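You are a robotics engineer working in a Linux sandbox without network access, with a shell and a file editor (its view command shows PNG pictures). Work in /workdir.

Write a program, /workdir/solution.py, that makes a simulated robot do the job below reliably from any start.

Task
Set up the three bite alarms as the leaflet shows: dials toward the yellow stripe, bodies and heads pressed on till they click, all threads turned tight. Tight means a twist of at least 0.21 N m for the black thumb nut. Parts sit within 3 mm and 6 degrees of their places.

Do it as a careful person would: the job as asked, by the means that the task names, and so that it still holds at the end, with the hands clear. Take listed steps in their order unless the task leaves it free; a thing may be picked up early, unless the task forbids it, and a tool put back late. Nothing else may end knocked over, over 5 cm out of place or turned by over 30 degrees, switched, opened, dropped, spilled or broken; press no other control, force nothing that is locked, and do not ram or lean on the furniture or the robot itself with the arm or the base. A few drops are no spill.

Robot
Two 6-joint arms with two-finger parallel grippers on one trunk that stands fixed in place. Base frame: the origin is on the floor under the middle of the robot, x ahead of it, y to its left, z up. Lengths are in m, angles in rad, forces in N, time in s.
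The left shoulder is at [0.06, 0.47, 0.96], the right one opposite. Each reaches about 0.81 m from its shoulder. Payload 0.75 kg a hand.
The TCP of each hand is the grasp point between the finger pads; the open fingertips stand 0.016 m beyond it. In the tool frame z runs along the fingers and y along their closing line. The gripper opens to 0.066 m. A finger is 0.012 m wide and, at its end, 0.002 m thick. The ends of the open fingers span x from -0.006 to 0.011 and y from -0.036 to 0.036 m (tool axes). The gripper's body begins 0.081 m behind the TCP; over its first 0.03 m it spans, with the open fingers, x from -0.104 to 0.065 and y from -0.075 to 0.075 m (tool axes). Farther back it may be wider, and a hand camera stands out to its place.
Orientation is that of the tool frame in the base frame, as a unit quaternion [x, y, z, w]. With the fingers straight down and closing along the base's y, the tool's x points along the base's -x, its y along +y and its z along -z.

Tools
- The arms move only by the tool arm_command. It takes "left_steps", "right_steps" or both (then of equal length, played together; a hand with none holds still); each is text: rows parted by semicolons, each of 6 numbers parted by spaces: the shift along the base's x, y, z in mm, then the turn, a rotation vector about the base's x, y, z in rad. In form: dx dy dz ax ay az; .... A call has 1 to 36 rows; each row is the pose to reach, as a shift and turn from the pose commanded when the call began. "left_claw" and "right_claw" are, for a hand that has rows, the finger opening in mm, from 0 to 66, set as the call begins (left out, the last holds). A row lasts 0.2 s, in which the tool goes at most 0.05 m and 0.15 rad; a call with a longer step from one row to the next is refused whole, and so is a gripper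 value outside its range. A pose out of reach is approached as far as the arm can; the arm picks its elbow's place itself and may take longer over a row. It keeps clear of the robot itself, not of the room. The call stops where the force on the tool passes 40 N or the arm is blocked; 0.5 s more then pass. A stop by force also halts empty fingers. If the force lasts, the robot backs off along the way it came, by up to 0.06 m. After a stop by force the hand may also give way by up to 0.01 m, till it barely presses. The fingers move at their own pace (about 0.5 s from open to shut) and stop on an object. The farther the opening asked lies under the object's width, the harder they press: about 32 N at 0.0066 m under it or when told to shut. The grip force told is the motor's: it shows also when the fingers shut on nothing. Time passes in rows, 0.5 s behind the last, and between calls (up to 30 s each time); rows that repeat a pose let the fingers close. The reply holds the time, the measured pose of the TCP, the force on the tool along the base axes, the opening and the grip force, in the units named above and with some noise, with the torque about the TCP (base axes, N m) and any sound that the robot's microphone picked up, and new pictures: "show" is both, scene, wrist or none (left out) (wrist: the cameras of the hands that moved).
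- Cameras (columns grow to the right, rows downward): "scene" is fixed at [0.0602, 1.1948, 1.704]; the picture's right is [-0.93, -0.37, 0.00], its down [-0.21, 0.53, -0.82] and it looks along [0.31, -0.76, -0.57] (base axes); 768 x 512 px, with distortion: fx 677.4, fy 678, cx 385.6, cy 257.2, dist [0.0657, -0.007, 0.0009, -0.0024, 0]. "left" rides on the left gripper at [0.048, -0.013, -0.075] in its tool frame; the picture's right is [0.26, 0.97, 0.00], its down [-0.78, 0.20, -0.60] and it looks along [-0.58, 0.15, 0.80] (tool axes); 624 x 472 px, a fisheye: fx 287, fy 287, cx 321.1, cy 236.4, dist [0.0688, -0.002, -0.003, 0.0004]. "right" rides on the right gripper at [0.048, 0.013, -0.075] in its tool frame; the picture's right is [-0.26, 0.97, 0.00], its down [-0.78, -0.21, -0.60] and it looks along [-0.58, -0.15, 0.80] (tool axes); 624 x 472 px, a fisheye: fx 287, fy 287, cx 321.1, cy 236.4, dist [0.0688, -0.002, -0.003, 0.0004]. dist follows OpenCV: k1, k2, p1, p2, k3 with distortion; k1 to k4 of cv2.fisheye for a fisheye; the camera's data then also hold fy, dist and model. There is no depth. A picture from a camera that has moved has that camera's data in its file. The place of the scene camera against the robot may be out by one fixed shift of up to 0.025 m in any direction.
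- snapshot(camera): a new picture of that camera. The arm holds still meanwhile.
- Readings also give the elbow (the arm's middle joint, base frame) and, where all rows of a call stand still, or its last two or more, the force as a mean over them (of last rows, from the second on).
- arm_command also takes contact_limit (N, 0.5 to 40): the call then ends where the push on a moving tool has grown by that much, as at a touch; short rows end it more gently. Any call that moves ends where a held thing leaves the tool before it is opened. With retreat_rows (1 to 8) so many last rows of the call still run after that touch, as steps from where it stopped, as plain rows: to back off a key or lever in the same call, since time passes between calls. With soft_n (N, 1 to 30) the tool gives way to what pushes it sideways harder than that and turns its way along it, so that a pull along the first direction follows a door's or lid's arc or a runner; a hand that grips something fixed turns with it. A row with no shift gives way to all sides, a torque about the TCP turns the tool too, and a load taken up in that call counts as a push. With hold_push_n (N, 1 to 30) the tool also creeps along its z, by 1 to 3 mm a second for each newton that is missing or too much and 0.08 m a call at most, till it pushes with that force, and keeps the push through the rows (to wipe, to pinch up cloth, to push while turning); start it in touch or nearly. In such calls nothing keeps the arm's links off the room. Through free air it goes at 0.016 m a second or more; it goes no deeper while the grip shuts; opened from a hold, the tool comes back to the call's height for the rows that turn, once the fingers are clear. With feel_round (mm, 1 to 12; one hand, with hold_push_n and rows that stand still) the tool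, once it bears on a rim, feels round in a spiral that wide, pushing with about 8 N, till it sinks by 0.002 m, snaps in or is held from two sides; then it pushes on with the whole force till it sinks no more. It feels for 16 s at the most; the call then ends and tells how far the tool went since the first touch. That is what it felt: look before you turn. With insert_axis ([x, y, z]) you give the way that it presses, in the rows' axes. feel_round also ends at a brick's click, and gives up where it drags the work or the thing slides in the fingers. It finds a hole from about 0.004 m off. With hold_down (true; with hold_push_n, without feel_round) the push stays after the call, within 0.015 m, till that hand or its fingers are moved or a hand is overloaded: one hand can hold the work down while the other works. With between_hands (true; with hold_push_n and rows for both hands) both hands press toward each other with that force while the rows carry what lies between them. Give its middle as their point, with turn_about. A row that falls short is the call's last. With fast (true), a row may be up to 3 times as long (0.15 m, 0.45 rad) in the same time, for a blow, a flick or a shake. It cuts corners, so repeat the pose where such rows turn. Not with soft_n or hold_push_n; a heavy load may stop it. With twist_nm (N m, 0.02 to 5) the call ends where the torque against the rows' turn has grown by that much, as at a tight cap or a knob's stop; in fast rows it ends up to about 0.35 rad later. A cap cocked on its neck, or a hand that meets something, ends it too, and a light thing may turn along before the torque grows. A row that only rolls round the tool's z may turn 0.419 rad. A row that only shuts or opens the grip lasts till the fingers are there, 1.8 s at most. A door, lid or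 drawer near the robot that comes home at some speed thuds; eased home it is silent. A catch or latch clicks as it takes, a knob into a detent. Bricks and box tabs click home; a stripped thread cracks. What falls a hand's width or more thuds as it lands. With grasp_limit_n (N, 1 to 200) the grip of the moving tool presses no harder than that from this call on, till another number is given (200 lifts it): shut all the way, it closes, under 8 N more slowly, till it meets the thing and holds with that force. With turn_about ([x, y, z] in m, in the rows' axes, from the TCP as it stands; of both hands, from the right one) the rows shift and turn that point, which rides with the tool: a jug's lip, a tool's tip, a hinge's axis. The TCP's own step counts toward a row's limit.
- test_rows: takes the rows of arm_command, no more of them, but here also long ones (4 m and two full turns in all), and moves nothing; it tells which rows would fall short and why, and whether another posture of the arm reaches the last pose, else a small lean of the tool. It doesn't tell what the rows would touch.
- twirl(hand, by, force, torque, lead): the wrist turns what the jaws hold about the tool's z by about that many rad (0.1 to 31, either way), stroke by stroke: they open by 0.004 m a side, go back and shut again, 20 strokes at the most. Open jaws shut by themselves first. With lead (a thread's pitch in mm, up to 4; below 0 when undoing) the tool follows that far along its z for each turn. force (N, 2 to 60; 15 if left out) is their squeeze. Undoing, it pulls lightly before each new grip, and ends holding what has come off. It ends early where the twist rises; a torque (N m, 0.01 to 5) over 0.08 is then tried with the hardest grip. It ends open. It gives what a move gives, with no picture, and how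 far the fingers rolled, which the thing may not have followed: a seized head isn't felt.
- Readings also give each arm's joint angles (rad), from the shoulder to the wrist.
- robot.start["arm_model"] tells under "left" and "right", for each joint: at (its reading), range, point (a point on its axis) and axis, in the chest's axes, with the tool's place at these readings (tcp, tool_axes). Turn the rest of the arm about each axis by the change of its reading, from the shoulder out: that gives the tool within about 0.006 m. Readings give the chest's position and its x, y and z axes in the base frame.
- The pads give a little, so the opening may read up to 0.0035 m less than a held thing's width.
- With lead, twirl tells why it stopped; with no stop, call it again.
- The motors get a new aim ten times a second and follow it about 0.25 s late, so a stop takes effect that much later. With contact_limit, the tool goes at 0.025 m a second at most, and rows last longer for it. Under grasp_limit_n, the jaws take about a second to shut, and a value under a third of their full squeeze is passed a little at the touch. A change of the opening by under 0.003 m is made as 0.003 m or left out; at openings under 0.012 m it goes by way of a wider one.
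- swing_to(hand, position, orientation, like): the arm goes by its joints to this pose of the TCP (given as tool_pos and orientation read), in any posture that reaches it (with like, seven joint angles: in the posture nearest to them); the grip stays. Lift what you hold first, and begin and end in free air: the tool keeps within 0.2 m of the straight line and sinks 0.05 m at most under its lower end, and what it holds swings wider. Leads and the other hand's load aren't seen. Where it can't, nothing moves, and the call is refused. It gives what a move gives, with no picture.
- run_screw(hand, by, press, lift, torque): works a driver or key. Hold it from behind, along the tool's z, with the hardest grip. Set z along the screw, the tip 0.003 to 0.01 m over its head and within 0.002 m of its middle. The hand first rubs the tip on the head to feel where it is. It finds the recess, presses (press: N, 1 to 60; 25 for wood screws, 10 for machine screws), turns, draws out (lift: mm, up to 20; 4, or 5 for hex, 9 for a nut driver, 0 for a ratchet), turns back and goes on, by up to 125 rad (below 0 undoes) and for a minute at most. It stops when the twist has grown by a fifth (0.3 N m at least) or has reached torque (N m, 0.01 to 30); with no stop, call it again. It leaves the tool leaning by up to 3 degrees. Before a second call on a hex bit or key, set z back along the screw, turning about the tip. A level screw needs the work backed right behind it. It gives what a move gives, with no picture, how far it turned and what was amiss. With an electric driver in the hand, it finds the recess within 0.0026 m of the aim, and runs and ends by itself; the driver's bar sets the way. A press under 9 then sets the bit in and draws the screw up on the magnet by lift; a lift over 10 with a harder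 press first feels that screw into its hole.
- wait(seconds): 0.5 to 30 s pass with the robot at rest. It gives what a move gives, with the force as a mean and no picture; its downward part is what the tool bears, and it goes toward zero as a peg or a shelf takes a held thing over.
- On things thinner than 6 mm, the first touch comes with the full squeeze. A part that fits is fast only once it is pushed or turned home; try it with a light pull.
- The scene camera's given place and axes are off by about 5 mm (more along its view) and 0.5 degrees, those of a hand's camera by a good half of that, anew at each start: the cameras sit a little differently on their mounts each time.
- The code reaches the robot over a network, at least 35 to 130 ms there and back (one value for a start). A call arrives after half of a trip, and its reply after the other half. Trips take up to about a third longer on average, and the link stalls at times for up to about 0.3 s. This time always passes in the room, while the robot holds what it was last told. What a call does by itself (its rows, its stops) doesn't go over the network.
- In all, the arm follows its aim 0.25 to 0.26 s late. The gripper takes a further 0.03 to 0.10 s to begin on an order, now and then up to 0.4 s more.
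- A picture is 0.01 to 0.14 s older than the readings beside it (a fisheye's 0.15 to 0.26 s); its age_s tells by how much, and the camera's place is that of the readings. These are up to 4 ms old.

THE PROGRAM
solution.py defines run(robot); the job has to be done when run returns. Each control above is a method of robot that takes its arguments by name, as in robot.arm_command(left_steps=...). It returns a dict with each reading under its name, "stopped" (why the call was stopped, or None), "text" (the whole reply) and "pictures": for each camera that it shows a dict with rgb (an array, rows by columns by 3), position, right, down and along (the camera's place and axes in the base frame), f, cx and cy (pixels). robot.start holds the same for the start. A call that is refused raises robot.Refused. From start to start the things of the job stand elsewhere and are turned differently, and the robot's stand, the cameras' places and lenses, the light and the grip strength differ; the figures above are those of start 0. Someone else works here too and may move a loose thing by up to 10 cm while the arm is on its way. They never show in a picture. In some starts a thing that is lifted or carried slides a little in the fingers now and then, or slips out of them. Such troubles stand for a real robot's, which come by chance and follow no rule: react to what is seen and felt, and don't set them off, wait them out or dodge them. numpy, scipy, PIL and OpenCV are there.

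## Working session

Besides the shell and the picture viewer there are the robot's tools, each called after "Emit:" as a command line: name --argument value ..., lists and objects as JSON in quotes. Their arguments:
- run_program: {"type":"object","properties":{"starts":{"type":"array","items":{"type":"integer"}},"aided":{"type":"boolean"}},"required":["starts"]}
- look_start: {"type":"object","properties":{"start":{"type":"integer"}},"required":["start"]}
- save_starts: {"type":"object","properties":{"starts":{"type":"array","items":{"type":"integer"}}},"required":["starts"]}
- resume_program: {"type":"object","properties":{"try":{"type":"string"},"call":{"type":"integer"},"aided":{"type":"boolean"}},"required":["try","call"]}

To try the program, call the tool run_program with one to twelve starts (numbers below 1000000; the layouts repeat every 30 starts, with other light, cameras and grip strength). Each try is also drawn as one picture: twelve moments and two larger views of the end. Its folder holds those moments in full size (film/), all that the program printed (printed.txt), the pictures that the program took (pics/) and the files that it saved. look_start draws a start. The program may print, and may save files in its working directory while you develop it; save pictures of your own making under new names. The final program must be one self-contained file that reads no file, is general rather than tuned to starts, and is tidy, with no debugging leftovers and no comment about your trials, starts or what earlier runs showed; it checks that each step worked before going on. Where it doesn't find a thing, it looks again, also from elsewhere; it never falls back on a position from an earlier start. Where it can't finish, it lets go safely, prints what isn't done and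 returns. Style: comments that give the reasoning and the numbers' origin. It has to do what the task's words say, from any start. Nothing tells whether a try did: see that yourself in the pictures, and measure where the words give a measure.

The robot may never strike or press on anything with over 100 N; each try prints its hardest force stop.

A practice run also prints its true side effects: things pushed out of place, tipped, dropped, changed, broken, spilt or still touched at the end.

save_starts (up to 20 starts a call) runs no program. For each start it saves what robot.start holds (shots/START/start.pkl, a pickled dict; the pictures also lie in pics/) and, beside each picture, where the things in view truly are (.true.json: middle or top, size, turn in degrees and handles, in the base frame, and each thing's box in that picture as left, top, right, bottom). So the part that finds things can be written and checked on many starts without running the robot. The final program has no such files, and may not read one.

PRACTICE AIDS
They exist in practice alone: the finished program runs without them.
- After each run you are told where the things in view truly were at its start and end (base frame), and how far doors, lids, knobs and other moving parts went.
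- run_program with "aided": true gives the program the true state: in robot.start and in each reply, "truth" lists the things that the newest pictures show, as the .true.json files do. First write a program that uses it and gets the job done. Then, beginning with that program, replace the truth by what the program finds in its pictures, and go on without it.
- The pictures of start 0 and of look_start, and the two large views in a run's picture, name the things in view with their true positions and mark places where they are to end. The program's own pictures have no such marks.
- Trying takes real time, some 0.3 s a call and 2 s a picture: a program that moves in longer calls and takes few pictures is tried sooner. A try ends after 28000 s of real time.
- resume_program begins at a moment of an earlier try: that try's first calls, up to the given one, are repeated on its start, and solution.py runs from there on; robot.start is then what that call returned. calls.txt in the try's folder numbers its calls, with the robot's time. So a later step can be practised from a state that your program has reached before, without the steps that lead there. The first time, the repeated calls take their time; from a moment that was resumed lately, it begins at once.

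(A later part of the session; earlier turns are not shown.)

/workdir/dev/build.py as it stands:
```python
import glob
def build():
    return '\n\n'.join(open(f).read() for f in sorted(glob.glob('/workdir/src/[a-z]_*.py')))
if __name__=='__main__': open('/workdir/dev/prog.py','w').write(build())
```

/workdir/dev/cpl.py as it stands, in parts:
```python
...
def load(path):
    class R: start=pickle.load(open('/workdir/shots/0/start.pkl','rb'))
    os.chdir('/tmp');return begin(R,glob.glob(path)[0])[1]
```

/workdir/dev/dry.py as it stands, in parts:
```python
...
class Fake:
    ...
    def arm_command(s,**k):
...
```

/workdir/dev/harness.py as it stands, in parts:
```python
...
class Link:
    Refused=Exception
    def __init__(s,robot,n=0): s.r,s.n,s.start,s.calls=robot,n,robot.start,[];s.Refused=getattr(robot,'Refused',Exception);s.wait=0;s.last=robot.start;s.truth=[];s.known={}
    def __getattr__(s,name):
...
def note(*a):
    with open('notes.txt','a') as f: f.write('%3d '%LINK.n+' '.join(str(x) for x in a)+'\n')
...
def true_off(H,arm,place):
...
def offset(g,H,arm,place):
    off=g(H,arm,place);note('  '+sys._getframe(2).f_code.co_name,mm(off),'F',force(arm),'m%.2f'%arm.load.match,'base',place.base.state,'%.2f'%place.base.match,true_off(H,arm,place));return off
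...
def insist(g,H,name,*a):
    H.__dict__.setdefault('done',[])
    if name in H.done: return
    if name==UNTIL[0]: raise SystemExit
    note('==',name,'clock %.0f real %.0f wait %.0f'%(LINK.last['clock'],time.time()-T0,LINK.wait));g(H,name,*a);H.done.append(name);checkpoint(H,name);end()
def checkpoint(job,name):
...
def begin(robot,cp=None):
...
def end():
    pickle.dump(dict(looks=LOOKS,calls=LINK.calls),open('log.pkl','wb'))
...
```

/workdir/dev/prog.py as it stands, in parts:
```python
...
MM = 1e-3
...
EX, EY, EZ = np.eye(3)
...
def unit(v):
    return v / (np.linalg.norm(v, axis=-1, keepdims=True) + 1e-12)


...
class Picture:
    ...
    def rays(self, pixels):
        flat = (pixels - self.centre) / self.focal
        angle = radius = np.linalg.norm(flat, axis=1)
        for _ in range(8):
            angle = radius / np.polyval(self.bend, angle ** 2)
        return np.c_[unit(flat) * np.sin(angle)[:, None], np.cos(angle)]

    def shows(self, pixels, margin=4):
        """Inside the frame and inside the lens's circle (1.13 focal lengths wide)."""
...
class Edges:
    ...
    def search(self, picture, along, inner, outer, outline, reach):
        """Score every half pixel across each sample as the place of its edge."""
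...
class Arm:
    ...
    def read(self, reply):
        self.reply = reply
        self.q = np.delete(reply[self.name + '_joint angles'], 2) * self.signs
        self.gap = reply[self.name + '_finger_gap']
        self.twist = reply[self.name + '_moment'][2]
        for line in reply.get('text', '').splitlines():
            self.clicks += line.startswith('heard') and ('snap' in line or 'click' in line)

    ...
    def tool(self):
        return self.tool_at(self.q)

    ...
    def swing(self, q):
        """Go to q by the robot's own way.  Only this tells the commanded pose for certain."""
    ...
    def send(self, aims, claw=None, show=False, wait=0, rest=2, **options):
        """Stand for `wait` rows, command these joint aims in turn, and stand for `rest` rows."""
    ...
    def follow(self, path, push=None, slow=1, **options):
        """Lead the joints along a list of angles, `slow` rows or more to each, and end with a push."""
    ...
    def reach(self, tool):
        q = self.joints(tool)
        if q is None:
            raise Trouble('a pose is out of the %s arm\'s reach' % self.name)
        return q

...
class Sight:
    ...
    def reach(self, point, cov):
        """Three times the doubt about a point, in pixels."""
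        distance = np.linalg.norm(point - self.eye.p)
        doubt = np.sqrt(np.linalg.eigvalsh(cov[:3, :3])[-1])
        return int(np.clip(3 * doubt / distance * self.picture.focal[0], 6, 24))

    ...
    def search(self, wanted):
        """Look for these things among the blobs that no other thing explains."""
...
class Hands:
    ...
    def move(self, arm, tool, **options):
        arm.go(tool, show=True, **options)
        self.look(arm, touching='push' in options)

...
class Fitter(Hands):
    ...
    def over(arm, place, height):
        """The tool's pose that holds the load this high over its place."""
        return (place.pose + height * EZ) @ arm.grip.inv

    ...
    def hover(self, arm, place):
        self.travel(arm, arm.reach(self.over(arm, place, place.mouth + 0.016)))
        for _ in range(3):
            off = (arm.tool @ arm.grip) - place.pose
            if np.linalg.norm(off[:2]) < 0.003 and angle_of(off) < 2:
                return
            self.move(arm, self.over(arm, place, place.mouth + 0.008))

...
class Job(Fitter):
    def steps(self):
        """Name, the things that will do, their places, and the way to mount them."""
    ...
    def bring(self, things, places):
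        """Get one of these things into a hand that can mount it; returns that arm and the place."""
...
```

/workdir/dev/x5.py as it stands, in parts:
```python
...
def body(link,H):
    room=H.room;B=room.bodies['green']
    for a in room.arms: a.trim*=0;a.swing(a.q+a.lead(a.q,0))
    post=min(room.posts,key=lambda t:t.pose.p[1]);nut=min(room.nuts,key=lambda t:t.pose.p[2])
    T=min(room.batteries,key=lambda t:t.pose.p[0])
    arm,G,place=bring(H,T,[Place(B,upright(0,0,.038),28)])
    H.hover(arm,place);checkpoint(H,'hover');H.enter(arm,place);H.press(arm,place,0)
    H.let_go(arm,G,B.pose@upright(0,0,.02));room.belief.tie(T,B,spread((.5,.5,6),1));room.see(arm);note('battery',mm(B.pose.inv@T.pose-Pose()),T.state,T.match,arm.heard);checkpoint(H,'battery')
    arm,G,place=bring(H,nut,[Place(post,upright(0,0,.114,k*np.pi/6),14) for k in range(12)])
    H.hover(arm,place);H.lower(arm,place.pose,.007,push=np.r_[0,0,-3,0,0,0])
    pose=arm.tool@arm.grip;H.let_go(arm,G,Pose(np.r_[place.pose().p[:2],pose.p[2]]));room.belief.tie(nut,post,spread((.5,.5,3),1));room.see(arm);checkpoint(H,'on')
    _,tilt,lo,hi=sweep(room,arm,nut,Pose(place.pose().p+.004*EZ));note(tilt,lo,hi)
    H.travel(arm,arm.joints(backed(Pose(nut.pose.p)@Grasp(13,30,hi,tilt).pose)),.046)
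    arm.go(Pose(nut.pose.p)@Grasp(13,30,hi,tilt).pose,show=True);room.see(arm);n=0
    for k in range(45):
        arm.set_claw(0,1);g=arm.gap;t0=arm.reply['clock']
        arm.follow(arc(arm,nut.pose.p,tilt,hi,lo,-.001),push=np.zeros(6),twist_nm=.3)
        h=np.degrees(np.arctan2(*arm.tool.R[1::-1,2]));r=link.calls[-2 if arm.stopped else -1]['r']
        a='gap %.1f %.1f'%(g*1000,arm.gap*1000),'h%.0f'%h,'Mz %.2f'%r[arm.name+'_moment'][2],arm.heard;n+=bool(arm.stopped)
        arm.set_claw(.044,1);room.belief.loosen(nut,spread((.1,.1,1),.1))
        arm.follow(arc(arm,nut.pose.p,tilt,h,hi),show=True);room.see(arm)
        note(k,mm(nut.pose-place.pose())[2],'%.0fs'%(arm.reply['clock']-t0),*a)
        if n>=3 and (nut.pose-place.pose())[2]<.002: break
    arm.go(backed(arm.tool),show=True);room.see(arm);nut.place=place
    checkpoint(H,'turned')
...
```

View /tmp/a.png

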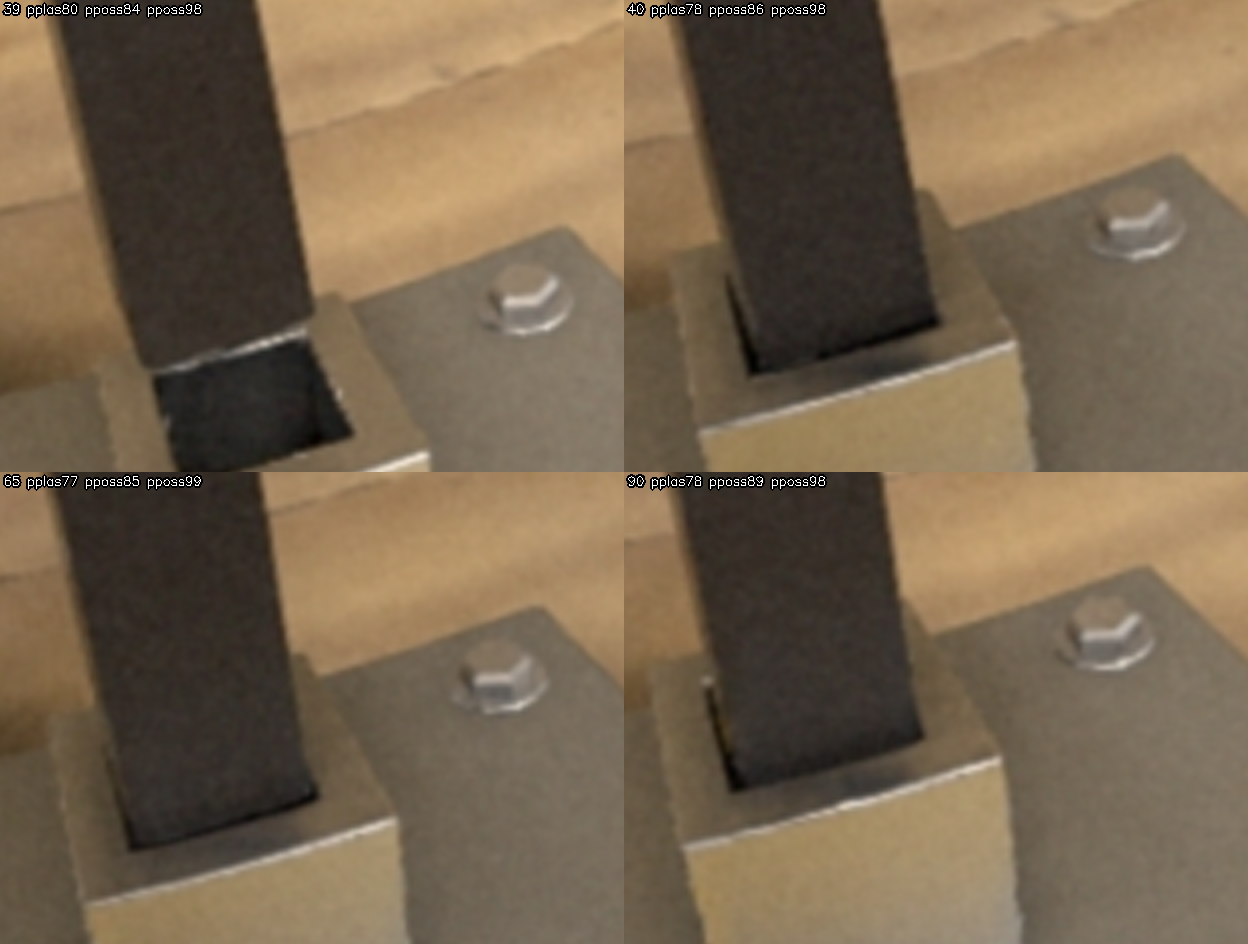

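```bash
cd /workdir; cat > /tmp/tab.py <<'E'
import sys,re,glob,collections,numpy as np
rows=[]
for run in sorted(glob.glob('/workdir/runs/02[0-9]*')):
    cur=None
    for line in open(run+'/notes.txt'):
        w=line.split()
        if len(w)>1 and w[1]=='take': cur=line[:line.index('[')].split()[2:]
        m=re.match(r'\s*(\d+)\s+(enter) \[(.*?)\] F \[(.*?)\].*TRUE \[(.*?)\] err \[(.*?)\] t(\d+)',line)
        if m: rows.append((run[-11:],int(m[1]),cur[-5],cur[-4],*[np.array(m[i].split(),float) for i in (3,4,5,6)],int(m[7])))
kind=sys.argv[1]
R=[r for r in rows if r[2]==kind]
by=collections.defaultdict(list)
for r in R: by[int(r[6][2])].append(r)
for z in sorted(by):
    v=by[z];print(z,len(v),'Fz %.1f'%np.mean([r[5][2] for r in v]),'estz %.1f+-%.1f'%(np.mean([r[4][2] for r in v]),np.std([r[4][2] for r in v])),' '.join('(%d,%d;%.0f)'%(r[6][0],r[6][1],r[4][5]) for r in v[:22]))
E
for k in post head battery body bar; do echo == $k; python /tmp/tab.py $k; done
```

```text
== post
21 4 Fz 2.2 estz 21.1+-0.5 (-2,0;0) (0,-1;-1) (-2,0;0) (-1,-1;-1)
22 10 Fz 2.6 estz 22.4+-0.8 (-2,1;0) (1,-2;-0) (-2,0;0) (-1,0;-0) (-1,0;-0) (-2,0;0) (-1,-1;-0) (-1,-1;-1) (-1,0;0) (-1,-1;0)
23 12 Fz 2.3 estz 23.2+-1.1 (-1,1;-0) (-1,1;0) (-1,-1;-0) (4,-1;-1) (-1,0;-0) (-1,0;0) (0,0;-1) (-2,0;0) (-2,0;0) (-2,0;1) (-1,0;1) (-1,0;0)
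24 13 Fz 3.3 estz 23.9+-0.5 (0,1;0) (-1,-1;-1) (2,0;-0) (1,-1;-0) (-1,0;0) (0,0;-0) (-1,0;-1) (10,-3;0) (-2,-1;-5) (-2,-1;-0) (-1,0;0) (-1,-1;1) (-2,1;0)
25 7 Fz 3.4 estz 25.1+-0.5 (-1,0;0) (-1,1;-1) (0,0;1) (-1,0;0) (-1,0;1) (-1,0;1) (-1,-1;-0)
26 2 Fz 3.2 estz 25.8+-0.2 (1,-1;-0) (-1,0;-0)
27 2 Fz 4.2 estz 26.8+-0.9 (-2,1;0) (-1,-1;-0)
30 33 Fz 6.7 estz 30.1+-0.4 (0,1;-0) (0,0;-0) (0,-1;-0) (-1,-1;-1) (0,-1;0) (1,-1;-0) (1,-1;0) (1,-1;0) (1,0;-0) (0,0;-0) (0,0;-0) (0,0;-1) (-1,0;-0) (-1,-1;-2) (0,1;3) (0,1;2) (1,0;-0) (1,1;0) (1,0;1) (1,-1;-0) (1,0;-0) (1,0;0)
31 10 Fz 6.6 estz 30.7+-0.5 (0,-1;-0) (-2,2;0) (9,-2;0) (-2,1;1) (0,1;-1) (0,-1;-0) (-1,-2;0) (1,-1;1) (-1,-1;0) (-1,0;0)
32 151 Fz 8.2 estz 31.1+-1.3 (-2,0;0) (-4,3;0) (-2,2;1) (0,-2;0) (-4,2;0) (-2,1;0) (-5,2;0) (3,0;-1) (4,1;-0) (4,0;1) (6,0;1) (6,-1;0) (4,1;0) (8,0;0) (6,1;-0) (4,1;0) (3,1;0) (9,0;0) (4,1;0) (8,1;0) (2,3;0) (7,-1;-0)
== head
0 23 Fz 6.6 estz -1.2+-4.3 (1,0;1) (0,-1;-1) (0,0;-0) (1,0;1) (0,0;-0) (0,0;0) (0,0;-0) (0,1;0) (-1,0;0) (0,0;0) (0,0;-0) (1,1;-0) (0,0;0) (0,-1;0) (0,-1;0) (1,0;-0) (0,0;-0) (0,1;-0) (0,0;0) (0,1;-0) (0,0;1) (0,0;0)
2 4 Fz 11.4 estz 1.8+-2.6 (3,0;0) (4,1;-6) (0,3;-0) (0,0;-0)
3 89 Fz 8.3 estz 3.9+-1.3 (1,3;0) (0,0;0) (4,2;6) (-1,0;-0) (-1,-1;-0) (1,-1;-1) (-1,1;0) (2,-1;-0) (-1,3;-0) (0,-3;-0) (-4,2;-0) (4,-1;-0) (-2,0;-0) (3,0;-0) (-3,2;0) (3,-2;1) (2,-4;-1) (0,2;0) (0,4;-0) (-1,1;0) (1,1;0) (1,1;0)
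== battery
9 1 Fz 0.9 estz 11.1+-0.0 (0,0;0)
10 2 Fz -1.0 estz 13.2+-0.1 (0,1;0) (0,1;0)
11 3 Fz 1.4 estz 13.5+-0.5 (0,-1;0) (0,0;0) (1,0;0)
12 4 Fz 1.7 estz 14.5+-0.6 (0,0;0) (0,0;0) (0,1;-0) (0,0;1)
13 7 Fz 2.1 estz 15.6+-0.5 (1,0;0) (1,0;0) (0,0;-0) (-1,0;-0) (1,-1;0) (0,1;-0) (1,1;-0)
14 4 Fz 1.6 estz 16.6+-1.1 (1,0;-0) (0,0;0) (1,0;0) (1,0;0)
15 2 Fz 2.6 estz 17.4+-1.1 (1,0;-0) (0,1;0)
16 1 Fz 1.1 estz 19.8+-0.0 (0,1;0)
24 5 Fz 7.3 estz 25.7+-0.3 (0,0;-1) (0,0;0) (0,-1;-0) (0,-1;-0) (1,0;-0)
25 23 Fz 9.3 estz 27.4+-0.7 (2,3;0) (-1,3;-0) (-1,3;-0) (-2,1;-0) (-2,5;-0) (-2,4;-0) (0,4;-0) (-2,1;-0) (0,2;-0) (2,1;-1) (2,2;0) (1,1;-0) (2,1;0) (2,2;0) (2,0;0) (4,3;-0) (2,1;-0) (3,2;0) (2,1;0) (3,2;0) (4,-1;0) (3,0;0)
26 2 Fz 8.2 estz 27.6+-0.3 (1,-2;-1) (2,-2;-0)
== body
3 1 Fz 2.4 estz 3.0+-0.0 (0,0;0)
4 4 Fz 1.9 estz 3.5+-0.6 (0,0;-0) (-1,0;-0) (1,1;0) (0,0;-0)
5 6 Fz 2.4 estz 4.7+-0.3 (0,0;0) (0,1;0) (-1,0;-0) (1,0;-0) (0,1;0) (-1,0;-0)
6 6 Fz 3.1 estz 5.3+-0.2 (1,1;0) (-1,0;0) (1,0;-0) (0,0;0) (-1,0;-0) (0,-1;-0)
7 7 Fz 2.9 estz 6.4+-0.3 (1,0;0) (0,1;0) (0,0;-0) (-1,0;0) (-2,0;-0) (0,1;0) (1,0;0)
8 1 Fz 0.9 estz 6.9+-0.0 (0,0;0)
12 1 Fz 8.9 estz 11.8+-0.0 (-1,1;-0)
13 4 Fz 6.8 estz 12.3+-0.1 (-1,1;0) (1,1;-0) (-1,1;0) (1,1;-0)
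14 10 Fz 8.2 estz 13.4+-0.1 (-2,-1;0) (-1,0;0) (-2,0;0) (-3,1;-0) (-4,-2;-0) (-5,-1;-0) (-3,-2;-0) (2,3;-0) (-3,0;-0) (-2,1;0)
== bar
8 3 Fz -0.8 estz 9.4+-0.4 (-1,3;0) (-2,3;0) (-2,3;0)
9 2 Fz -0.7 estz 8.8+-0.2 (-2,2;0) (-3,3;0)
10 2 Fz -0.3 estz 11.1+-0.1 (-3,3;0) (-2,3;0)
11 2 Fz -1.8 estz 11.9+-0.0 (-2,3;0) (-3,2;1)
21 1 Fz 4.8 estz 22.2+-0.0 (0,1;1)
24 1 Fz 6.3 estz 25.2+-0.0 (1,2;-1)
```

```bash
cd /workdir; for s in 11 15 18; do echo == $s; sed -n '/== red head/,$p' runs/021_start$s/notes.txt | grep -v 'took\|put' | cut -c1-150 | sed 's/base seen//; s/  */ /g' | awk 'NR<=26'; done
```

```text
== 11
467 == red head clock 1556 real 1661 wait 1518
467 take red head left -90 55 26 [522. 477. -0.]
475 enter [ 0.2 -0.9 3.1 -0.3 -0.1 -0.4] F [ 9.1 -0.5 12.3] m0.79 0.84 TRUE [0. 0. 2.] err [ 0. -1. 1.] t0
476 enter [ 0.2 0.5 3.7 -0.4 0.2 0.4] F [-6.5 1.9 7.5] m0.70 0.75 TRUE [0. 2. 3.] err [ 0. -1. 0.] t0
477 doubt plate 0.22
477 enter [-0.8 1.9 3.1 -0.2 0.2 -0.3] F [-6. 1.9 7.5] m0.69 0.82 TRUE [0. 4. 3.] err [-1. -2. -0.] t0
478 enter [-0.2 -1.4 0.6 -0.3 0.3 0.2] F [3.6 0.8 8.6] m0.70 0.88 TRUE [0. 0. 0.] err [-0. -1. 0.] t0
481 HEARD heard: snap
482 snap [-0.2 -0.3 -0.8 -0.9 0. -0.1] F [ 5.2 -0.9 2.1] m0.66 0.86 TRUE [ 0. 0. -1.] err [-0. 0. -0.] t1
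484 left [ 0.1 -0.9 0. -0.8 -0.3 0.1] seen 0.89
484 == green head clock 1607 real 1731 wait 1585
484 take green head left -90 10 26 [429. 451. 0.]
493 take green head left 0 55 26 [428. 101. -0.]
500 enter [-0.5 1.3 4.2 0. 0.1 0.4] F [-7.9 9.4 6.6] m0.89 0.89 TRUE [-1. 1. 3.] err [1. 0. 1.] t1
501 enter [-0.2 0.1 1.4 0.1 0.2 -0. ] F [ 2.3 -3.5 7.9] m0.74 0.85 TRUE [0. 0. 0.] err [-0. 0. 1.] t0
504 HEARD heard: snap
505 snap [-0.6 0. -0.1 -0.1 0.6 -0.8] F [-6. 6.9 -5.1] m0.72 0.90 TRUE [ 0. 0. -1.] err [-0. 0. 1.] t0
507 left [-0.4 -0. -0.3 0.1 0.1 -0.9] seen 0.76
507 == blue head clock 1668 real 1806 wait 1653
507 take blue head left 0 30 26 [635. 306. -0.]
515 take blue head right 0 50 26 [428. -50. -0.]
522 enter [-0. 0.5 0.9 -0.2 1. 0.1] F [-5.3 -4.7 5.5] m0.68 0.87 TRUE [0. 1. 0.] err [ 0. -0. 1.] t1
523 HEARD heard: snap
524 snap [ 0.1 0.4 -0.1 -0. 0.4 0.6] F [-7.2 -6. -4.8] m0.66 0.88 TRUE [ 0. 0. -1.] err [0. 0. 1.] t0
526 left [-0.6 0.3 -0.5 0.2 0.9 0.2] seen 0.74
527 == end clock 1732 real 1875 wait 1714
== 15
471 == red head clock 1493 real 1562 wait 1417
471 take red head left 0 20 26 [483. 438. -0.]
478 enter [-0.8 0.1 1.1 -0.1 0.4 -0.2] F [ 1.7 -1. 7.8] m0.61 0.63 TRUE [1. 1. 0.] err [-2. -1. 1.] t2
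480 HEARD heard: snap
481 snap [-0.7 0.2 0.1 -0.2 -0.4 0.2] F [ 1.2 -1. 2.3] m0.63 0.61 TRUE [1. 0. 0.] err [-2. 0. -0.] t1
483 left [-0.1 -0.4 -0.1 0.3 -0.8 0.2] seen 0.67
483 == green head clock 1525 real 1596 wait 1449
483 take green head left -90 10 26 [380. 452. 0.]
492 take green head left 0 50 26 [431. 49. -0.]
498 enter [-0.8 0.3 3.8 0.2 -0.2 -0. ] F [ 0.6 -0.6 8.7] m0.68 0.81 TRUE [-1. 0. 3.] err [0. 0. 0.] t0
499 enter [ 0.9 0.3 4. 0.2 -0.3 0. ] F [-1.1 0.8 9. ] m0.79 0.86 TRUE [1. 0. 3.] err [-0. 0. 1.] t1
500 enter [-0.7 0.4 1.2 0.2 0.2 0.2] F [-0.7 0.3 5.6] m0.67 0.88 TRUE [0. 0. 0.] err [-1. 0. 1.] t0
502 HEARD heard: snap
503 snap [-0.8 -0.2 -0.1 0.1 0.4 -0.2] F [-2.1 3.1 -2.7] m0.65 0.88 TRUE [-1. 0. -1.] err [ 0. -0. 1.] t0
505 left [-0.4 -0.2 -0.3 0.1 1.1 -0.5] seen 0.75
505 == blue head clock 1591 real 1672 wait 1518
505 take blue head left -90 15 26 [497. 341. -0.]
513 take blue head right 0 55 26 [431. 1. -0.]
520 enter [ 0.8 -0.7 4. -0.1 -0.1 -0.5] F [-0.7 -1.1 8.7] m0.83 0.91 TRUE [ 1. -1. 3.] err [-0. 0. 1.] t0
521 enter [-0.3 -0.2 0.8 -0.1 0.1 0. ] F [-5.4 -7.1 5. ] m0.69 0.90 TRUE [ 0. -1. 0.] err [-0. 1. 1.] t0
523 HEARD heard: snap
524 snap [-0.5 -0. -0.3 0.3 -0.3 0.5] F [ 2.8 4.1 -0.3] m0.66 0.92 TRUE [ 0. -1. -1.] err [-1. 1. 0.] t0
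526 left [-1. 0.2 -0.1 0.3 0.7 0.6] seen 0.76
527 == end clock 1664 real 1755 wait 1592
== 18
449 == red head clock 1519 real 1580 wait 1440
449 take red head left 0 30 26 [638. 377. -0.]
456 enter [ 0.2 0.3 4.1 -0. -0.1 -0.1] F [ 0.9 -0.8 11.4] m0.63 0.66 TRUE [1. 1. 3.] err [-1. -1. 1.] t0
457 enter [ 0.3 -0.1 3.8 -0.2 0.5 0.2] F [ 3. -1.8 12.8] m0.64 0.67 TRUE [1. 1. 3.] err [-0. -1. 1.] t1
458 enter [-1.1 -1.1 3.9 0.2 -0.3 -0.2] F [ 2.5 -2.2 9.9] m0.63 0.70 TRUE [-1. 0. 3.] err [-0. -1. 1.] t0
459 enter [ 1.7 0.3 3.8 -0. 0.4 -0.2] F [ 3.6 -3. 12.8] m0.67 0.68 TRUE [3. 1. 3.] err [-1. -1. 0.] t1
460 enter [-0.1 1.3 3.8 -0.1 -0. 0.3] F [-4.1 3.4 9. ] m0.61 0.68 TRUE [1. 3. 3.] err [-1. -2. 1.] t0
461 enter [-0.9 -2.5 3.9 -0.1 -0. -0.4] F [-1.4 0.3 9.5] m0.64 0.70 TRUE [ 0. -2. 3.] err [-1. -0. 1.] t0
462 enter [-1.8 0.9 4. -0.3 -0.4 0. ] F [ 2.8 -1.6 12.2] m0.61 0.71 TRUE [-2. 2. 3.] err [ 0. -1. 1.] t1
463 enter [ 3. 1.8 3.9 0. 0.3 -0.1] F [ 2.9 -1.4 11.5] m0.73 0.72 TRUE [3. 3. 3.] err [ 0. -1. 1.] t0
464 enter [-1.9 -1. 3.8 0.1 -0.2 0.1] F [-6.9 4.8 6.2] m0.64 0.71 TRUE [-1. 0. 3.] err [-1. -1. 1.] t0
465 enter [ 1.8 0.8 4. 0.1 -0.1 -0.2] F [-6. 3.4 7.3] m0.70 0.69 TRUE [2. 2. 3.] err [-0. -1. 1.] t0
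466 enter [-2.2 0. 3.7 0. -0.3 0.1] F [ 1.7 -1.2 8.3] m0.65 0.71 TRUE [-2. 1. 3.] err [-0. -1. 0.] t1
467 enter [ 1.9 0.6 3.9 0.1 -0.1 -0.2] F [-2.4 0.9 9.5] m0.68 0.69 TRUE [2. 2. 3.] err [-0. -1. 1.] t1
468 enter [ 0.1 1.6 4. -0.2 -0.3 0.3] F [-1.3 1.4 8. ] m0.61 0.68 TRUE [0. 3. 3.] err [-0. -1. 1.] t1
469 enter [ 0.1 -2.6 3.8 0.1 -0.4 -0.5] F [-1. 0.7 7.8] m0.63 0.67 TRUE [ 0. -2. 3.] err [-0. -1. 0.] t1
469 PRINT red head: the red head does not go in
475 take red head left 0 30 26 [430. -49. -0.]
479 SLID [-2.8 0.2 -1.6 -0.1 -0.2 -0.4] gap 42.9 seen 0.83
481 SLID [ 5.4 -0.2 8.9 0.5 0.3 0.2] gap 42.9 seen 0.59
481 enter [-0.5 -0.4 -9.4 -0.3 0.3 -0.4] F [-4.3 2.8 5.5] m0.59 0.70 TRUE [0. 1. 0.] err [ -0. -1. -10.] t0
484 HEARD heard: snap
485 snap [-1.1 -0.3 -8.8 -0.1 0.4 0.2] F [-6.8 3.7 -4.2] m0.57 0.69 TRUE [ 0. 0. -1.] err [-1. -0. -8.] t0
487 left [-0.9 -0.4 -1.1 0. 0.5 0.1] seen 0.73
487 == green head clock 1654 real 1768 wait 1618
487 take green head left 0 55 26 [476. 287. -0.]
```

```bash
cd /workdir; ls runs/021_start14/*.pkl runs/021_start18/*.pkl | grep -i 'post\|way\|battery\|nut\|body'; cat > dev/x8.py <<'E'
"""peck variants: statistics"""
from harness import *
import harness, re
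def frame(arm):
    out=unit((arm.tool.p-arm.shoulder)*(1,1,0));return out,np.cross(EZ,out)
def go(arm,rim,pts,**k):
    out,side=frame(arm)
    arm.follow([arm.reach(rim+(a*out+b*side+c*EZ)*MM) for a,b,c in pts],show=True,**k)
def old(arm,rim): go(arm,rim,[(0,0,5),(0,0,2),(1,0,-2.5),(-2.5,0,-3),(0,0,-3.5)],push=3,slow=3)
def raster(deep,amp=2.5,n=7,lo=-1.5,hi=4,slow=2):
    def f(arm,rim):
        s=np.random.choice([-1,1])
        go(arm,rim,[(0,s*lo,5),(0,s*lo,1),(0,s*lo,-deep)]+[(amp*(-1)**i,s*b,-deep) for i,b in enumerate(np.linspace(lo,hi,n))]+[(0,0,-deep)],push=max(0,4.5-deep/2),slow=slow)
    return f
def feel(arm,rim):
    go(arm,rim,[(0,0,5),(0,0,1),(0,0,-2)],slow=2)
    r=arm.robot.arm_command(show='none',hold_push_n=8,feel_round=4,insert_axis=[0,0,-1],**{arm.name+'_steps':';'.join(['0 0 0 0 0 0']*3)})
    arm.read(r);note('   ',[l[-200:] for l in r['text'].splitlines() if 'feel' in l or 'felt' in l or 'touch' in l][:2],r['stopped'])
    arm.swing(arm.neutral);arm.send([arm.neutral],show=True)
def experiment(robot,cp,step,variants,rounds,sigma=0.7):
    link,job=begin(robot,cp);np.random.seed(1)
    name,things,places,_=[s for s in job.steps() if s[0]==step][0] if 'post' not in step else next(s for s in job.steps() if s[0]==step)
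    arm,place=job.bring(things,places);job.hover(arm,place)
    score={k:[] for k in variants}
    try:
      for i in range(rounds):
        shift=np.r_[np.random.randn(2)*sigma*MM,0]
        for k,f in variants.items():
            rim=job.over(arm,place,place.depth)+shift;t0=link.last['clock']
            f(arm,rim);off=job.offset(arm,place)
            m=re.search(r'TRUE \[(.*?)\]',true_off(job,arm,place));z=float(m[1].split()[2]) if m else off[2]*1000
            score[k].append(int(z));note('    ^',k,(shift[:2]*1000).round(1),'%.0fs'%(link.last['clock']-t0))
            if arm.clicks>job.__dict__.setdefault('c0',arm.clicks): raise SystemExit
            job.move(arm,arm.tool+(place.depth+0.007-min(off[2],place.depth))*EZ)
            if np.linalg.norm(((arm.tool@arm.grip)-place.pose)[:2])>0.004: job.move(arm,job.over(arm,place,place.depth+0.007))
    except SystemExit: pass
    except Exception: note(traceback.format_exc());print(traceback.format_exc()[-400:])
    for k,v in score.items(): print(k,'%d/%d'%(sum(z<place.depth*1000-2.5 for z in v),len(v)),v)
    end()
E
python dev/build.py; cat > solution.py <<'E'
import sys,glob;sys.path.insert(0,'/workdir/dev')
from x8 import *
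def run(robot): experiment(robot,glob.glob('/workdir/runs/021_start14/cp_*_left_post.pkl')[0],'right post',dict(old=old,r4=raster(4),r7=raster(7),feel=feel),8)
E
```

```text
runs/021_start14/cp_013_making_way.pkl
runs/021_start14/cp_033_left_post.pkl
runs/021_start14/cp_094_right_post.pkl
runs/021_start14/cp_210_left_nut.pkl
runs/021_start14/cp_354_right_nut.pkl
runs/021_start14/cp_366_red_body.pkl
runs/021_start14/cp_387_green_body.pkl
runs/021_start14/cp_409_blue_body.pkl
runs/021_start14/cp_430_red_battery.pkl
runs/021_start14/cp_450_green_battery.pkl
runs/021_start14/cp_463_blue_battery.pkl
runs/021_start18/cp_013_making_way.pkl
runs/021_start18/cp_032_left_post.pkl
runs/021_start18/cp_046_right_post.pkl
runs/021_start18/cp_185_left_nut.pkl
runs/021_start18/cp_325_right_nut.pkl
runs/021_start18/cp_341_red_body.pkl
runs/021_start18/cp_373_green_body.pkl
runs/021_start18/cp_395_blue_body.pkl
runs/021_start18/cp_417_red_battery.pkl
runs/021_start18/cp_437_green_battery.pkl
runs/021_start18/cp_449_blue_battery.pkl
```

Emit:
resume_program --try "021_start14" --call 33 --aided true

```text
start 14: the program ran to its end; ended at 175 s after 22 calls; force stops 1, the hardest at 40 N; side effects: bz post0 is still touched; picture: runs/022_start14/film.png
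truly, at the start (base frame, m): square post middle [0.61, -0.218, 0.81], turned -90.0 degrees; square post middle [0.61, -0.282, 0.81], turned -90.0 degrees; buzz bar middle [0.448, 0.078, 0.754], turned -68.0 degrees; alarm battery middle [0.529, -0.237, 0.764], turned -77.0 degrees; alarm battery middle [0.538, -0.375, 0.764], turned -127.0 degrees; alarm battery middle [0.483, -0.372, 0.764], turned -92.0 degrees; black thumb nut middle [0.435, -0.176, 0.748], turned -100.0 degrees; black thumb nut middle [0.459, -0.244, 0.748], turned -120.0 degrees; red alarm body middle [0.379, 0.369, 0.773], turned -121.0 degrees; red alarm head middle [0.518, 0.366, 0.77], turned -97.0 degrees; green alarm body middle [0.482, 0.43, 0.773], turned -89.0 degrees; green alarm head middle [0.595, 0.306, 0.77], turned -101.0 degrees; blue alarm body middle [0.331, 0.164, 0.773], turned -95.0 degrees; blue alarm head middle [0.574, 0.372, 0.77], turned -76.0 degrees
truly, at the end (base frame, m): square post middle [0.588, -0.022, 0.823], turned 180.0 degrees; square post middle [0.59, 0.12, 0.812], turned 0.0 degrees; buzz bar middle [0.448, 0.078, 0.754], turned -68.0 degrees; red alarm body middle [0.379, 0.369, 0.773], turned -121.0 degrees; red alarm head middle [0.518, 0.366, 0.77], turned -97.0 degrees; green alarm body middle [0.482, 0.43, 0.773], turned -89.0 degrees; green alarm head middle [0.595, 0.306, 0.77], turned -101.0 degrees; blue alarm body middle [0.331, 0.164, 0.773], turned -95.0 degrees; blue alarm head middle [0.574, 0.372, 0.77], turned -76.0 degrees
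Traceback (most recent call last):
  File "/workdir/dev/x8.py", line 32, in experiment
    score[k].append(int(z));note('    ^',k,(shift[:2]*1000).round(1),'%.0fs'%(link.last['clock']-t0))
                                                                              ~~~~~~~~~^^^^^^^^^
KeyError: 'clock'

old 1/2 [31, 11]
r4 0/1 [32]
r7 0/1 [30]
feel 1/1 [11]
```

```bash
cd /workdir; cut -c1-250 runs/022_start14/notes.txt | head -30; python - <<'E'
import pickle
L=pickle.load(open('/workdir/runs/022_start14/log.pkl','rb'))
for c in L['calls']:
    if 'feel_round' in c['k'] or c['r'].get('stopped'): print(c['n'],c['r']['text'][:900])
print(L['calls'][-1]['name'],list(L['calls'][-1]['r']))
E
```

```text
 33 take post right 90 55 60 [ 614. -214.    6.]
 40   SLID [-0.5 -0.6 -0.3  3.3 -1.7  2.1] gap 15.1 seen 0.88
 40   took gap 15.1 [-1.6 -0.8  0.8  3.3 -1.6  2.1] m0.88
 42   experiment [ 1.6 -1.2 30.8  0.1  0.4  0. ] F [3.1 2.3 5.8] m0.84 base seen 0.77 TRUE [ 1. -1. 31.] err [ 1. -0. -0.] t1
 42     ^ old [ 1.1 -0.4] 6s
 44   experiment [ 0.5  2.4 32.3 -0.2 -0.2  0.4] F [-0.3  2.5  8.4] m0.85 base seen 0.79 TRUE [-1.  3. 32.] err [ 1. -0.  0.] t1
 44     ^ r4 [ 1.1 -0.4] 8s
 46   experiment [ 4.1 -1.  29.9  0.1  0.2  0.7] F [ 9.3 12.   7. ] m0.87 base seen 0.77 TRUE [ 2. -1. 30.] err [ 2. -0. -0.] t2
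 46     ^ r7 [ 1.1 -0.4] 8s
 49 STOP stopped in row 3 (right hand): it sank and bears again, or is held from two sides; the commanded pose is now the measured one
 49     ['the right tool went since the first touch: [-0.0011, -0.0004, -0.0187]'] stopped in row 3 (right hand): it sank and bears again, or is held from two sides; the commanded pose is now the measured one
 51   experiment [ 2.2 -0.3 10.9  0.5 -1.   1.2] F [ 3.3  4.5 -2.7] m0.85 base seen 0.79 TRUE [ 0. -1. 11.] err [ 1.  0. -0.] t1
 51     ^ feel [ 1.1 -0.4] 13s
 53 STOP stopped in row 1 (right hand): the force on the tool passed its limit at 40 N (the readings are from after the stop); the commanded pose is now the me
 55   experiment [ 0.4  0.6 11.3  2.5 -2.5 -0.8] F [-1.1 -2.4 -5.2] m0.86 base seen 0.76 TRUE [-2. -2. 11.] err [-0. -0.  0.] t3
 55 Traceback (most recent call last):
  File "/workdir/dev/x8.py", line 32, in experiment
    score[k].append(int(z));note('    ^',k,(shift[:2]*1000).round(1),'%.0fs'%(link.last['clock']-t0))
                                                                              ~~~~~~~~~^^^^^^^^^
KeyError: 'clock'
Traceback (most recent call last):
  File "<stdin>", line 2, in <module>
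ModuleNotFoundError: No module named 'prog'
```

```bash
cd /workdir; grep -l feel_round dev/*.py; grep -l "first touch" runs/*/printed.txt runs/*/notes.txt runs/*/calls.txt 2>/dev/null; grep -c feel_round runs/0[01]*/calls.txt | grep -v ':0'; grep -h -B2 -A8 feel_round dev/x[1-7].py dev/ex*.py | cut -c1-220 | head -60; cd dev; python - <<'E'
import pickle
L=pickle.load(open('/workdir/runs/022_start14/log.pkl','rb'))
for c in L['calls']:
    if 'feel_round' in c['k']: print(c['n'],c['r']['text'][:1200])
print(L['calls'][-1]['name'],list(L['calls'][-1]['r']))
E
```

```text
dev/x8.py
runs/022_start14/notes.txt
49 clock: 169.5
left_tool_pos: [0.2976, 0.5217, 1.022]
left_orientation: [-0.001, 0.996, 0.001, 0.092]
left_ft_force: [1.0, 1.3, 2.0]
left_mean force: [1.27, 0.3, -0.13]
left_moment: [-0.04, 0.15, -0.02]
left_finger_gap: 0.066
left_grasp_force: 0.0
left_joint angles: [-0.251, -0.497, 0.0, 2.182, 0.047, 1.279, -0.258]
left_elbow: [-0.0281, 0.4469, 1.252]
right_tool_pos: [0.5811, -0.016, 0.8269]
right_orientation: [-0.03, 0.88, 0.028, 0.473]
right_ft_force: [-2.2, -4.5, 2.1]
right_mean force: [-1.3, -0.73, 8.22]
right_moment: [-0.06, -0.24, -0.1]
right_finger_gap: 0.0154
right_grasp_force: 23.8
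right_joint angles: [0.89, 1.049, 0.0, 0.937, -1.147, 0.714, 1.571]
right_elbow: [0.2419, -0.2451, 1.0579]
right joints allow a turn about the tool's z of: [1.396, -4.538]
the right tool went since the first touch: [-0.0011, -0.0004, -0.0187]
chest position: [0.0001, 0.0001, 0.9601]
chest axes: [[1.0, 0.0, 0.0], [0.0, 1.0, 0.0], [0.0, 0.0, 1.0]]
stopped in row 3 (right hand): it sank and bears again, or is held from two sides; the commanded pose is now the measured one
snapshot ['stopped', 'text', 'taken', 'truth']
```

```bash
cd /workdir; PYTHONPATH=/tmp python - <<'E'
s=open('dev/x8.py').read()
s=s.replace("t0=link.last['clock']","t0=arm.reply['clock']").replace("(link.last['clock']-t0)","(arm.reply['clock']-t0)")
s=s.replace("""            job.move(arm,arm.tool+(place.depth+0.007-min(off[2],place.depth))*EZ)
""","""            for _ in range(8):
                if off[2]>place.depth+0.002: break
                here=arm.tool@arm.grip
                job.move(arm,job.over(arm,place,off[2]+0.008)+(off[:3]*(1,1,0)*(off[2]>place.depth-0.003)));off=(arm.tool@arm.grip)-place.pose
""")
s=s.replace("""def feel(arm,rim):
    go(arm,rim,[(0,0,5),(0,0,1),(0,0,-2)],slow=2)
    r=arm.robot.arm_command(show='none',hold_push_n=8,feel_round=4,""","""def feeler(push=8,width=4):
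  return lambda arm,rim: feel(arm,rim,push,width)
def feel(arm,rim,push,width):
    go(arm,rim,[(0,0,5),(0,0,1),(0,0,-1)],slow=2)
    r=arm.robot.arm_command(show='none',hold_push_n=push,feel_round=width,""")
s=s.replace("if 'feel' in l or 'felt' in l or 'touch' in l][:2],r['stopped'])","if 'touch' in l][:1])")
open('dev/x8.py','w').write(s)
E
cat > solution.py <<'E'
import sys,glob;sys.path.insert(0,'/workdir/dev')
from x8 import *
def run(robot): experiment(robot,glob.glob('/workdir/runs/021_start14/cp_*_left_post.pkl')[0],'right post',dict(f8=feeler(8,4),f4=feeler(4,4),r7=raster(7,lo=-1,hi=2.5)),8,1.2)
E
sed -i "s/LINK.last\['clock'\]/LINK.clock/g; s/s.last=r$/s.last=r;s.clock=r.get('clock',s.clock)/; s/s.last=robot.start;/s.last=robot.start;s.clock=0;/" dev/harness.py; grep -c "s.clock" dev/harness.py
```

```text
2
```

Emit:
resume_program --try "021_start14" --call 33 --aided true

```text
start 14: the program ran to its end; ended at 566 s after 144 calls; force stops 0; side effects: bz post0 is still touched; picture: runs/023_start14/film.png
truly, at the start (base frame, m): square post middle [0.61, -0.218, 0.81], turned -90.0 degrees; square post middle [0.61, -0.282, 0.81], turned -90.0 degrees; buzz bar middle [0.448, 0.078, 0.754], turned -68.0 degrees; alarm battery middle [0.529, -0.237, 0.764], turned -77.0 degrees; alarm battery middle [0.538, -0.375, 0.764], turned -127.0 degrees; alarm battery middle [0.483, -0.372, 0.764], turned -92.0 degrees; black thumb nut middle [0.435, -0.176, 0.748], turned -100.0 degrees; black thumb nut middle [0.459, -0.244, 0.748], turned -120.0 degrees; red alarm body middle [0.379, 0.369, 0.773], turned -121.0 degrees; red alarm head middle [0.518, 0.366, 0.77], turned -97.0 degrees; green alarm body middle [0.482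, 0.43, 0.773], turned -89.0 degrees; green alarm head middle [0.595, 0.306, 0.77], turned -101.0 degrees; blue alarm body middle [0.331, 0.164, 0.773], turned -95.0 degrees; blue alarm head middle [0.574, 0.372, 0.77], turned -76.0 degrees
truly, at the end (base frame, m): square post middle [0.589, -0.021, 0.85], turned 180.0 degrees; square post middle [0.59, 0.12, 0.812], turned 0.0 degrees; buzz bar middle [0.448, 0.078, 0.754], turned -68.0 degrees; alarm battery middle [0.538, -0.375, 0.764], turned -127.0 degrees; alarm battery middle [0.483, -0.372, 0.764], turned -92.0 degrees; red alarm body middle [0.379, 0.369, 0.773], turned -121.0 degrees; red alarm head middle [0.518, 0.366, 0.77], turned -97.0 degrees; green alarm body middle [0.482, 0.43, 0.773], turned -89.0 degrees; green alarm head middle [0.595, 0.306, 0.77], turned -101.0 degrees; blue alarm body middle [0.331, 0.164, 0.773], turned -95.0 degrees; blue alarm head middle [0.574, 0.372, 0.77], turned -76.0 degrees
f8 8/8 [0, 18, 0, 16, 21, 19, 10, 26]
f4 6/8 [23, 18, 31, 14, 0, 16, 32, 26]
r7 5/8 [18, 28, 32, 32, 20, 26, 32, 20]
```

```bash
cd /workdir; cat > /tmp/xp.sh <<'E'
cat /workdir/runs/$1*/notes.txt | grep -v 'took\|take\|doubt' | sed 's/stopped in row . (.* hand): //; s/; the command.*//; s/base seen//; s/the [a-z]* tool went since the first touch//; s/experiment//; s/  */ /g' | awk '/\^/{print buf $0; buf=""; next}{sub(/^ ?[0-9]+ /,""); buf=buf $0 " | "} END{print buf}' | cut -c1-260
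E
bash /tmp/xp.sh 023
```

```text
[': [-0.0007, -0.0001, -0.0019]'] | [ 3.6 -0.5 0. -0.2 -2.3 0.3] F [-1.5 -0.5 -1.4] m0.82 0.77 TRUE [0. 0. 0.] err [ 1. -0. -0.] t0 |  45 ^ f8 [ 1.9 -0.7] 24s
STOP it sank and bears again, or is held from two sides | [': [0.001, 0.0019, -0.0089]'] | [ 4.4 -0.7 23.6 -2.5 -0.2 1.7] F [-0.5 -1.6 -0.1] m0.85 0.78 TRUE [ 2. 2. 23.] err [2. 0. 1.] t3 |  53 ^ f4 [ 1.9 -0.7] 16s
[ 1.4 -0.6 18.7 0.7 -0.2 -1.1] F [4.9 5.7 1.2] m0.84 0.77 TRUE [ 0. -1. 18.] err [ 1. -0. 1.] t1 |  56 ^ r7 [ 1.9 -0.7] 8s
STOP it sank and bears again, or is held from two sides | [': [-0.0026, 0.0016, -0.0157]'] | [ 2.4 -0.5 18.3 -0.8 -2.2 0.7] F [ 9.4 12.7 -3.7] m0.83 0.79 TRUE [-1. 0. 18.] err [1. 0. 0.] t1 |  67 ^ f8 [-0.7 -1.7] 22s
STOP it sank and bears again, or is held from two sides | [': [-0.0002, 0.0003, -0.0127]'] | [ 1.4 -0.5 18.6 1.2 -1.6 -1.1] F [ 7. 9.6 -2.8] m0.85 0.77 TRUE [-1. -1. 18.] err [ 1. -1. 1.] t2 |  73 ^ f4 [-0.7 -1.7] 9s
[ 0.8 -0.4 28.4 -0.1 -1.1 -0.5] F [1.2 3. 4.1] m0.82 0.79 TRUE [-2. 0. 28.] err [ 2. -0. 0.] t2 |  77 ^ r7 [-0.7 -1.7] 8s
STOP it sank and bears again, or is held from two sides | [': [0.0022, 0.0017, -0.0325]'] | [ 2.7 -0.7 0.3 -0.2 -1.5 -2.1] F [-0.6 -0.3 -1.5] m0.84 0.78 TRUE [0. 0. 0.] err [ 1. -0. 0.] t1 |  82 ^ f8 [-1.3 -2. ] 12s
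[': [0.0037, 0.0025, -0.0033]'] | [ 3.2 -1.6 31.3 -1.2 0.7 3.2] F [ 2. 2.2 -2. ] m0.83 0.80 TRUE [ 3. 0. 31.] err [ 1. -0. 0.] t3 |  90 ^ f4 [-1.3 -2. ] 22s
[-0.2 -1. 32.3 -0.3 -0.2 -0. ] F [3.4 5.2 8.1] m0.82 0.76 TRUE [-2. -1. 32.] err [2. 0. 0.] t2 |  92 ^ r7 [-1.3 -2. ] 8s
STOP it sank and bears again, or is held from two sides | [': [-0.0028, -0.0009, -0.0158]'] | [ 2.9 -0.4 15.9 0.2 -3.3 -0. ] F [ 1.6 1.3 -1.1] m0.83 0.80 TRUE [-2. 0. 16.] err [ 1. -1. -0.] t2 |  97 ^ f8 [-0.6 1. ] 13s
STOP it sank and bears again, or is held from two sides | [': [-0.0015, -0.0022, -0.017]'] | [ 1.8 -0.4 14.3 1. -1.3 -0.5] F [ 3.4 3.7 -2.2] m0.85 0.77 TRUE [-1. -1. 14.] err [ 1. -1. 0.] t1 | 103 ^ f4 [-0.6 1. ] 12s
[ 0.3 4.7 32.5 -0. -0.1 0.5] F [2.4 3.3 7.5] m0.84 0.79 TRUE [-1. 5. 32.] err [ 1. -0. 1.] t1 | 107 ^ r7 [-0.6 1. ] 8s
STOP it sank and bears again, or is held from two sides | [': [-0.0007, -0.002, -0.0108]'] | [ 4.4 -0.8 21.8 0.7 -0.2 0.3] F [-2.6 -4.2 -1.7] m0.86 0.79 TRUE [ 2. -1. 21.] err [ 2. -1. 1.] t3 | 113 ^ f8 [ 0.4 -0.3] 11s
STOP it sank and bears again, or is held from two sides | [': [0.0017, 0.0006, -0.0324]'] | [ 3.4 -0.8 0.4 -0.4 -2. -0.4] F [-1.1 -2.4 -0.6] m0.82 0.78 TRUE [0. 0. 0.] err [ 1. -0. 0.] t0 | 119 ^ f4 [ 0.4 -0.3] 15s
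[ 0.2 -0. 20.7 0.8 -1.4 1. ] F [1.6 1.8 2.4] m0.88 0.79 TRUE [-1. -1. 20.] err [-0. 0. 1.] t1 | 125 ^ r7 [ 0.4 -0.3] 8s
STOP it sank and bears again, or is held from two sides | [': [-0.0048, -0.0043, -0.0138]'] | [-0.6 0.4 18.8 1.3 -1.9 0.3] F [ 0.8 0.6 -2. ] m0.87 0.76 TRUE [-2. -1. 19.] err [-1. -0. -0.] t2 | 132 ^ f8 [1. 0.1] 13s
STOP it sank and bears again, or is held from two sides | [': [-0.0001, -0.0011, -0.017]'] | [ 2.7 -0.9 16.2 -1.7 1. -3. ] F [-7. -9.2 -1.5] m0.84 0.74 TRUE [ 3. 1. 16.] err [ 1. -0. 0.] t3 | 138 ^ f4 [1. 0.1] 10s
[ 3.1 -0.5 26.5 0.2 0.1 0.5] F [5.9 8.8 6.7] m0.86 0.80 TRUE [ 2. -1. 26.] err [1. 0. 1.] t2 | 141 ^ r7 [1. 0.1] 8s
STOP it sank and bears again, or is held from two sides | [': [-0.0017, -0.0066, -0.0233]'] | [ 2.2 -0.4 10.4 1.7 -2.7 -2.1] F [-1.5 -5. -2.3] m0.82 0.78 TRUE [-2. -2. 10.] err [ 1. -0. 0.] t3 | 146 ^ f8 [-1.3 0.2] 21s
[': [-0.0005, -0.0007, -0.0018]'] | SLID [19.6 -0.3 15.6 -1. 2.7 -0.8] gap 15.1 seen 0.53 | [-4.2 -0.7 6.1 0.3 1.9 2.9] F [ 4.3 4.7 -1.9] m0.53 0.80 TRUE [-1. -1. 32.] err [ -1. 0. -26.] t9 | 153 ^ f4 [-1.3 0.2] 22s
SLID [-10. -0.3 -5. -0.1 2.2 -0. ] gap 15.1 seen 0.62 | [-4.8 -2.3 17.3 -0.5 0.8 -0.4] F [2.7 3.2 1. ] m0.63 0.78 TRUE [-5. -1. 32.] err [ 1. -1. -15.] t4 | 158 ^ r7 [-1.3 0.2] 8s
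STOP it sank and bears again, or is held from two sides | [': [-0.0016, -0.0065, -0.0075]'] | [ 4. 0. 9.7 2.3 -4.6 -0.4] F [ 2.7 1.3 -3. ] m0.65 0.80 TRUE [-2. -3. 26.] err [ 1. 0. -17.] t3 | 164 ^ f8 [0.9 1.1] 21s
STOP it sank and bears again, or is held from two sides | [': [-0.0004, -0.0066, -0.0068]'] | [ 4.1 -0.1 10.3 1.4 -0.5 1.1] F [ 0.7 -0.4 -3. ] m0.63 0.80 TRUE [ 3. -2. 26.] err [ 1. 0. -16.] t3 | 172 ^ f4 [0.9 1.1] 19s
SLID [-6.6 -0. -8.6 0.3 -3.8 0.7] gap 15.4 seen 0.71 | SLID [-4.6 -0.1 -2.3 -2.3 2.1 -1.1] gap 15.4 seen 0.86 | [ 0.1 -0.3 20.5 -0.7 -0.5 -0.3] F [8.3 9.2 0.7] m0.88 0.77 TRUE [ 0. 0. 20.] err [-1. 0. 1.] t1 | 175 ^ r7 [0.9 1.1] 8s
```

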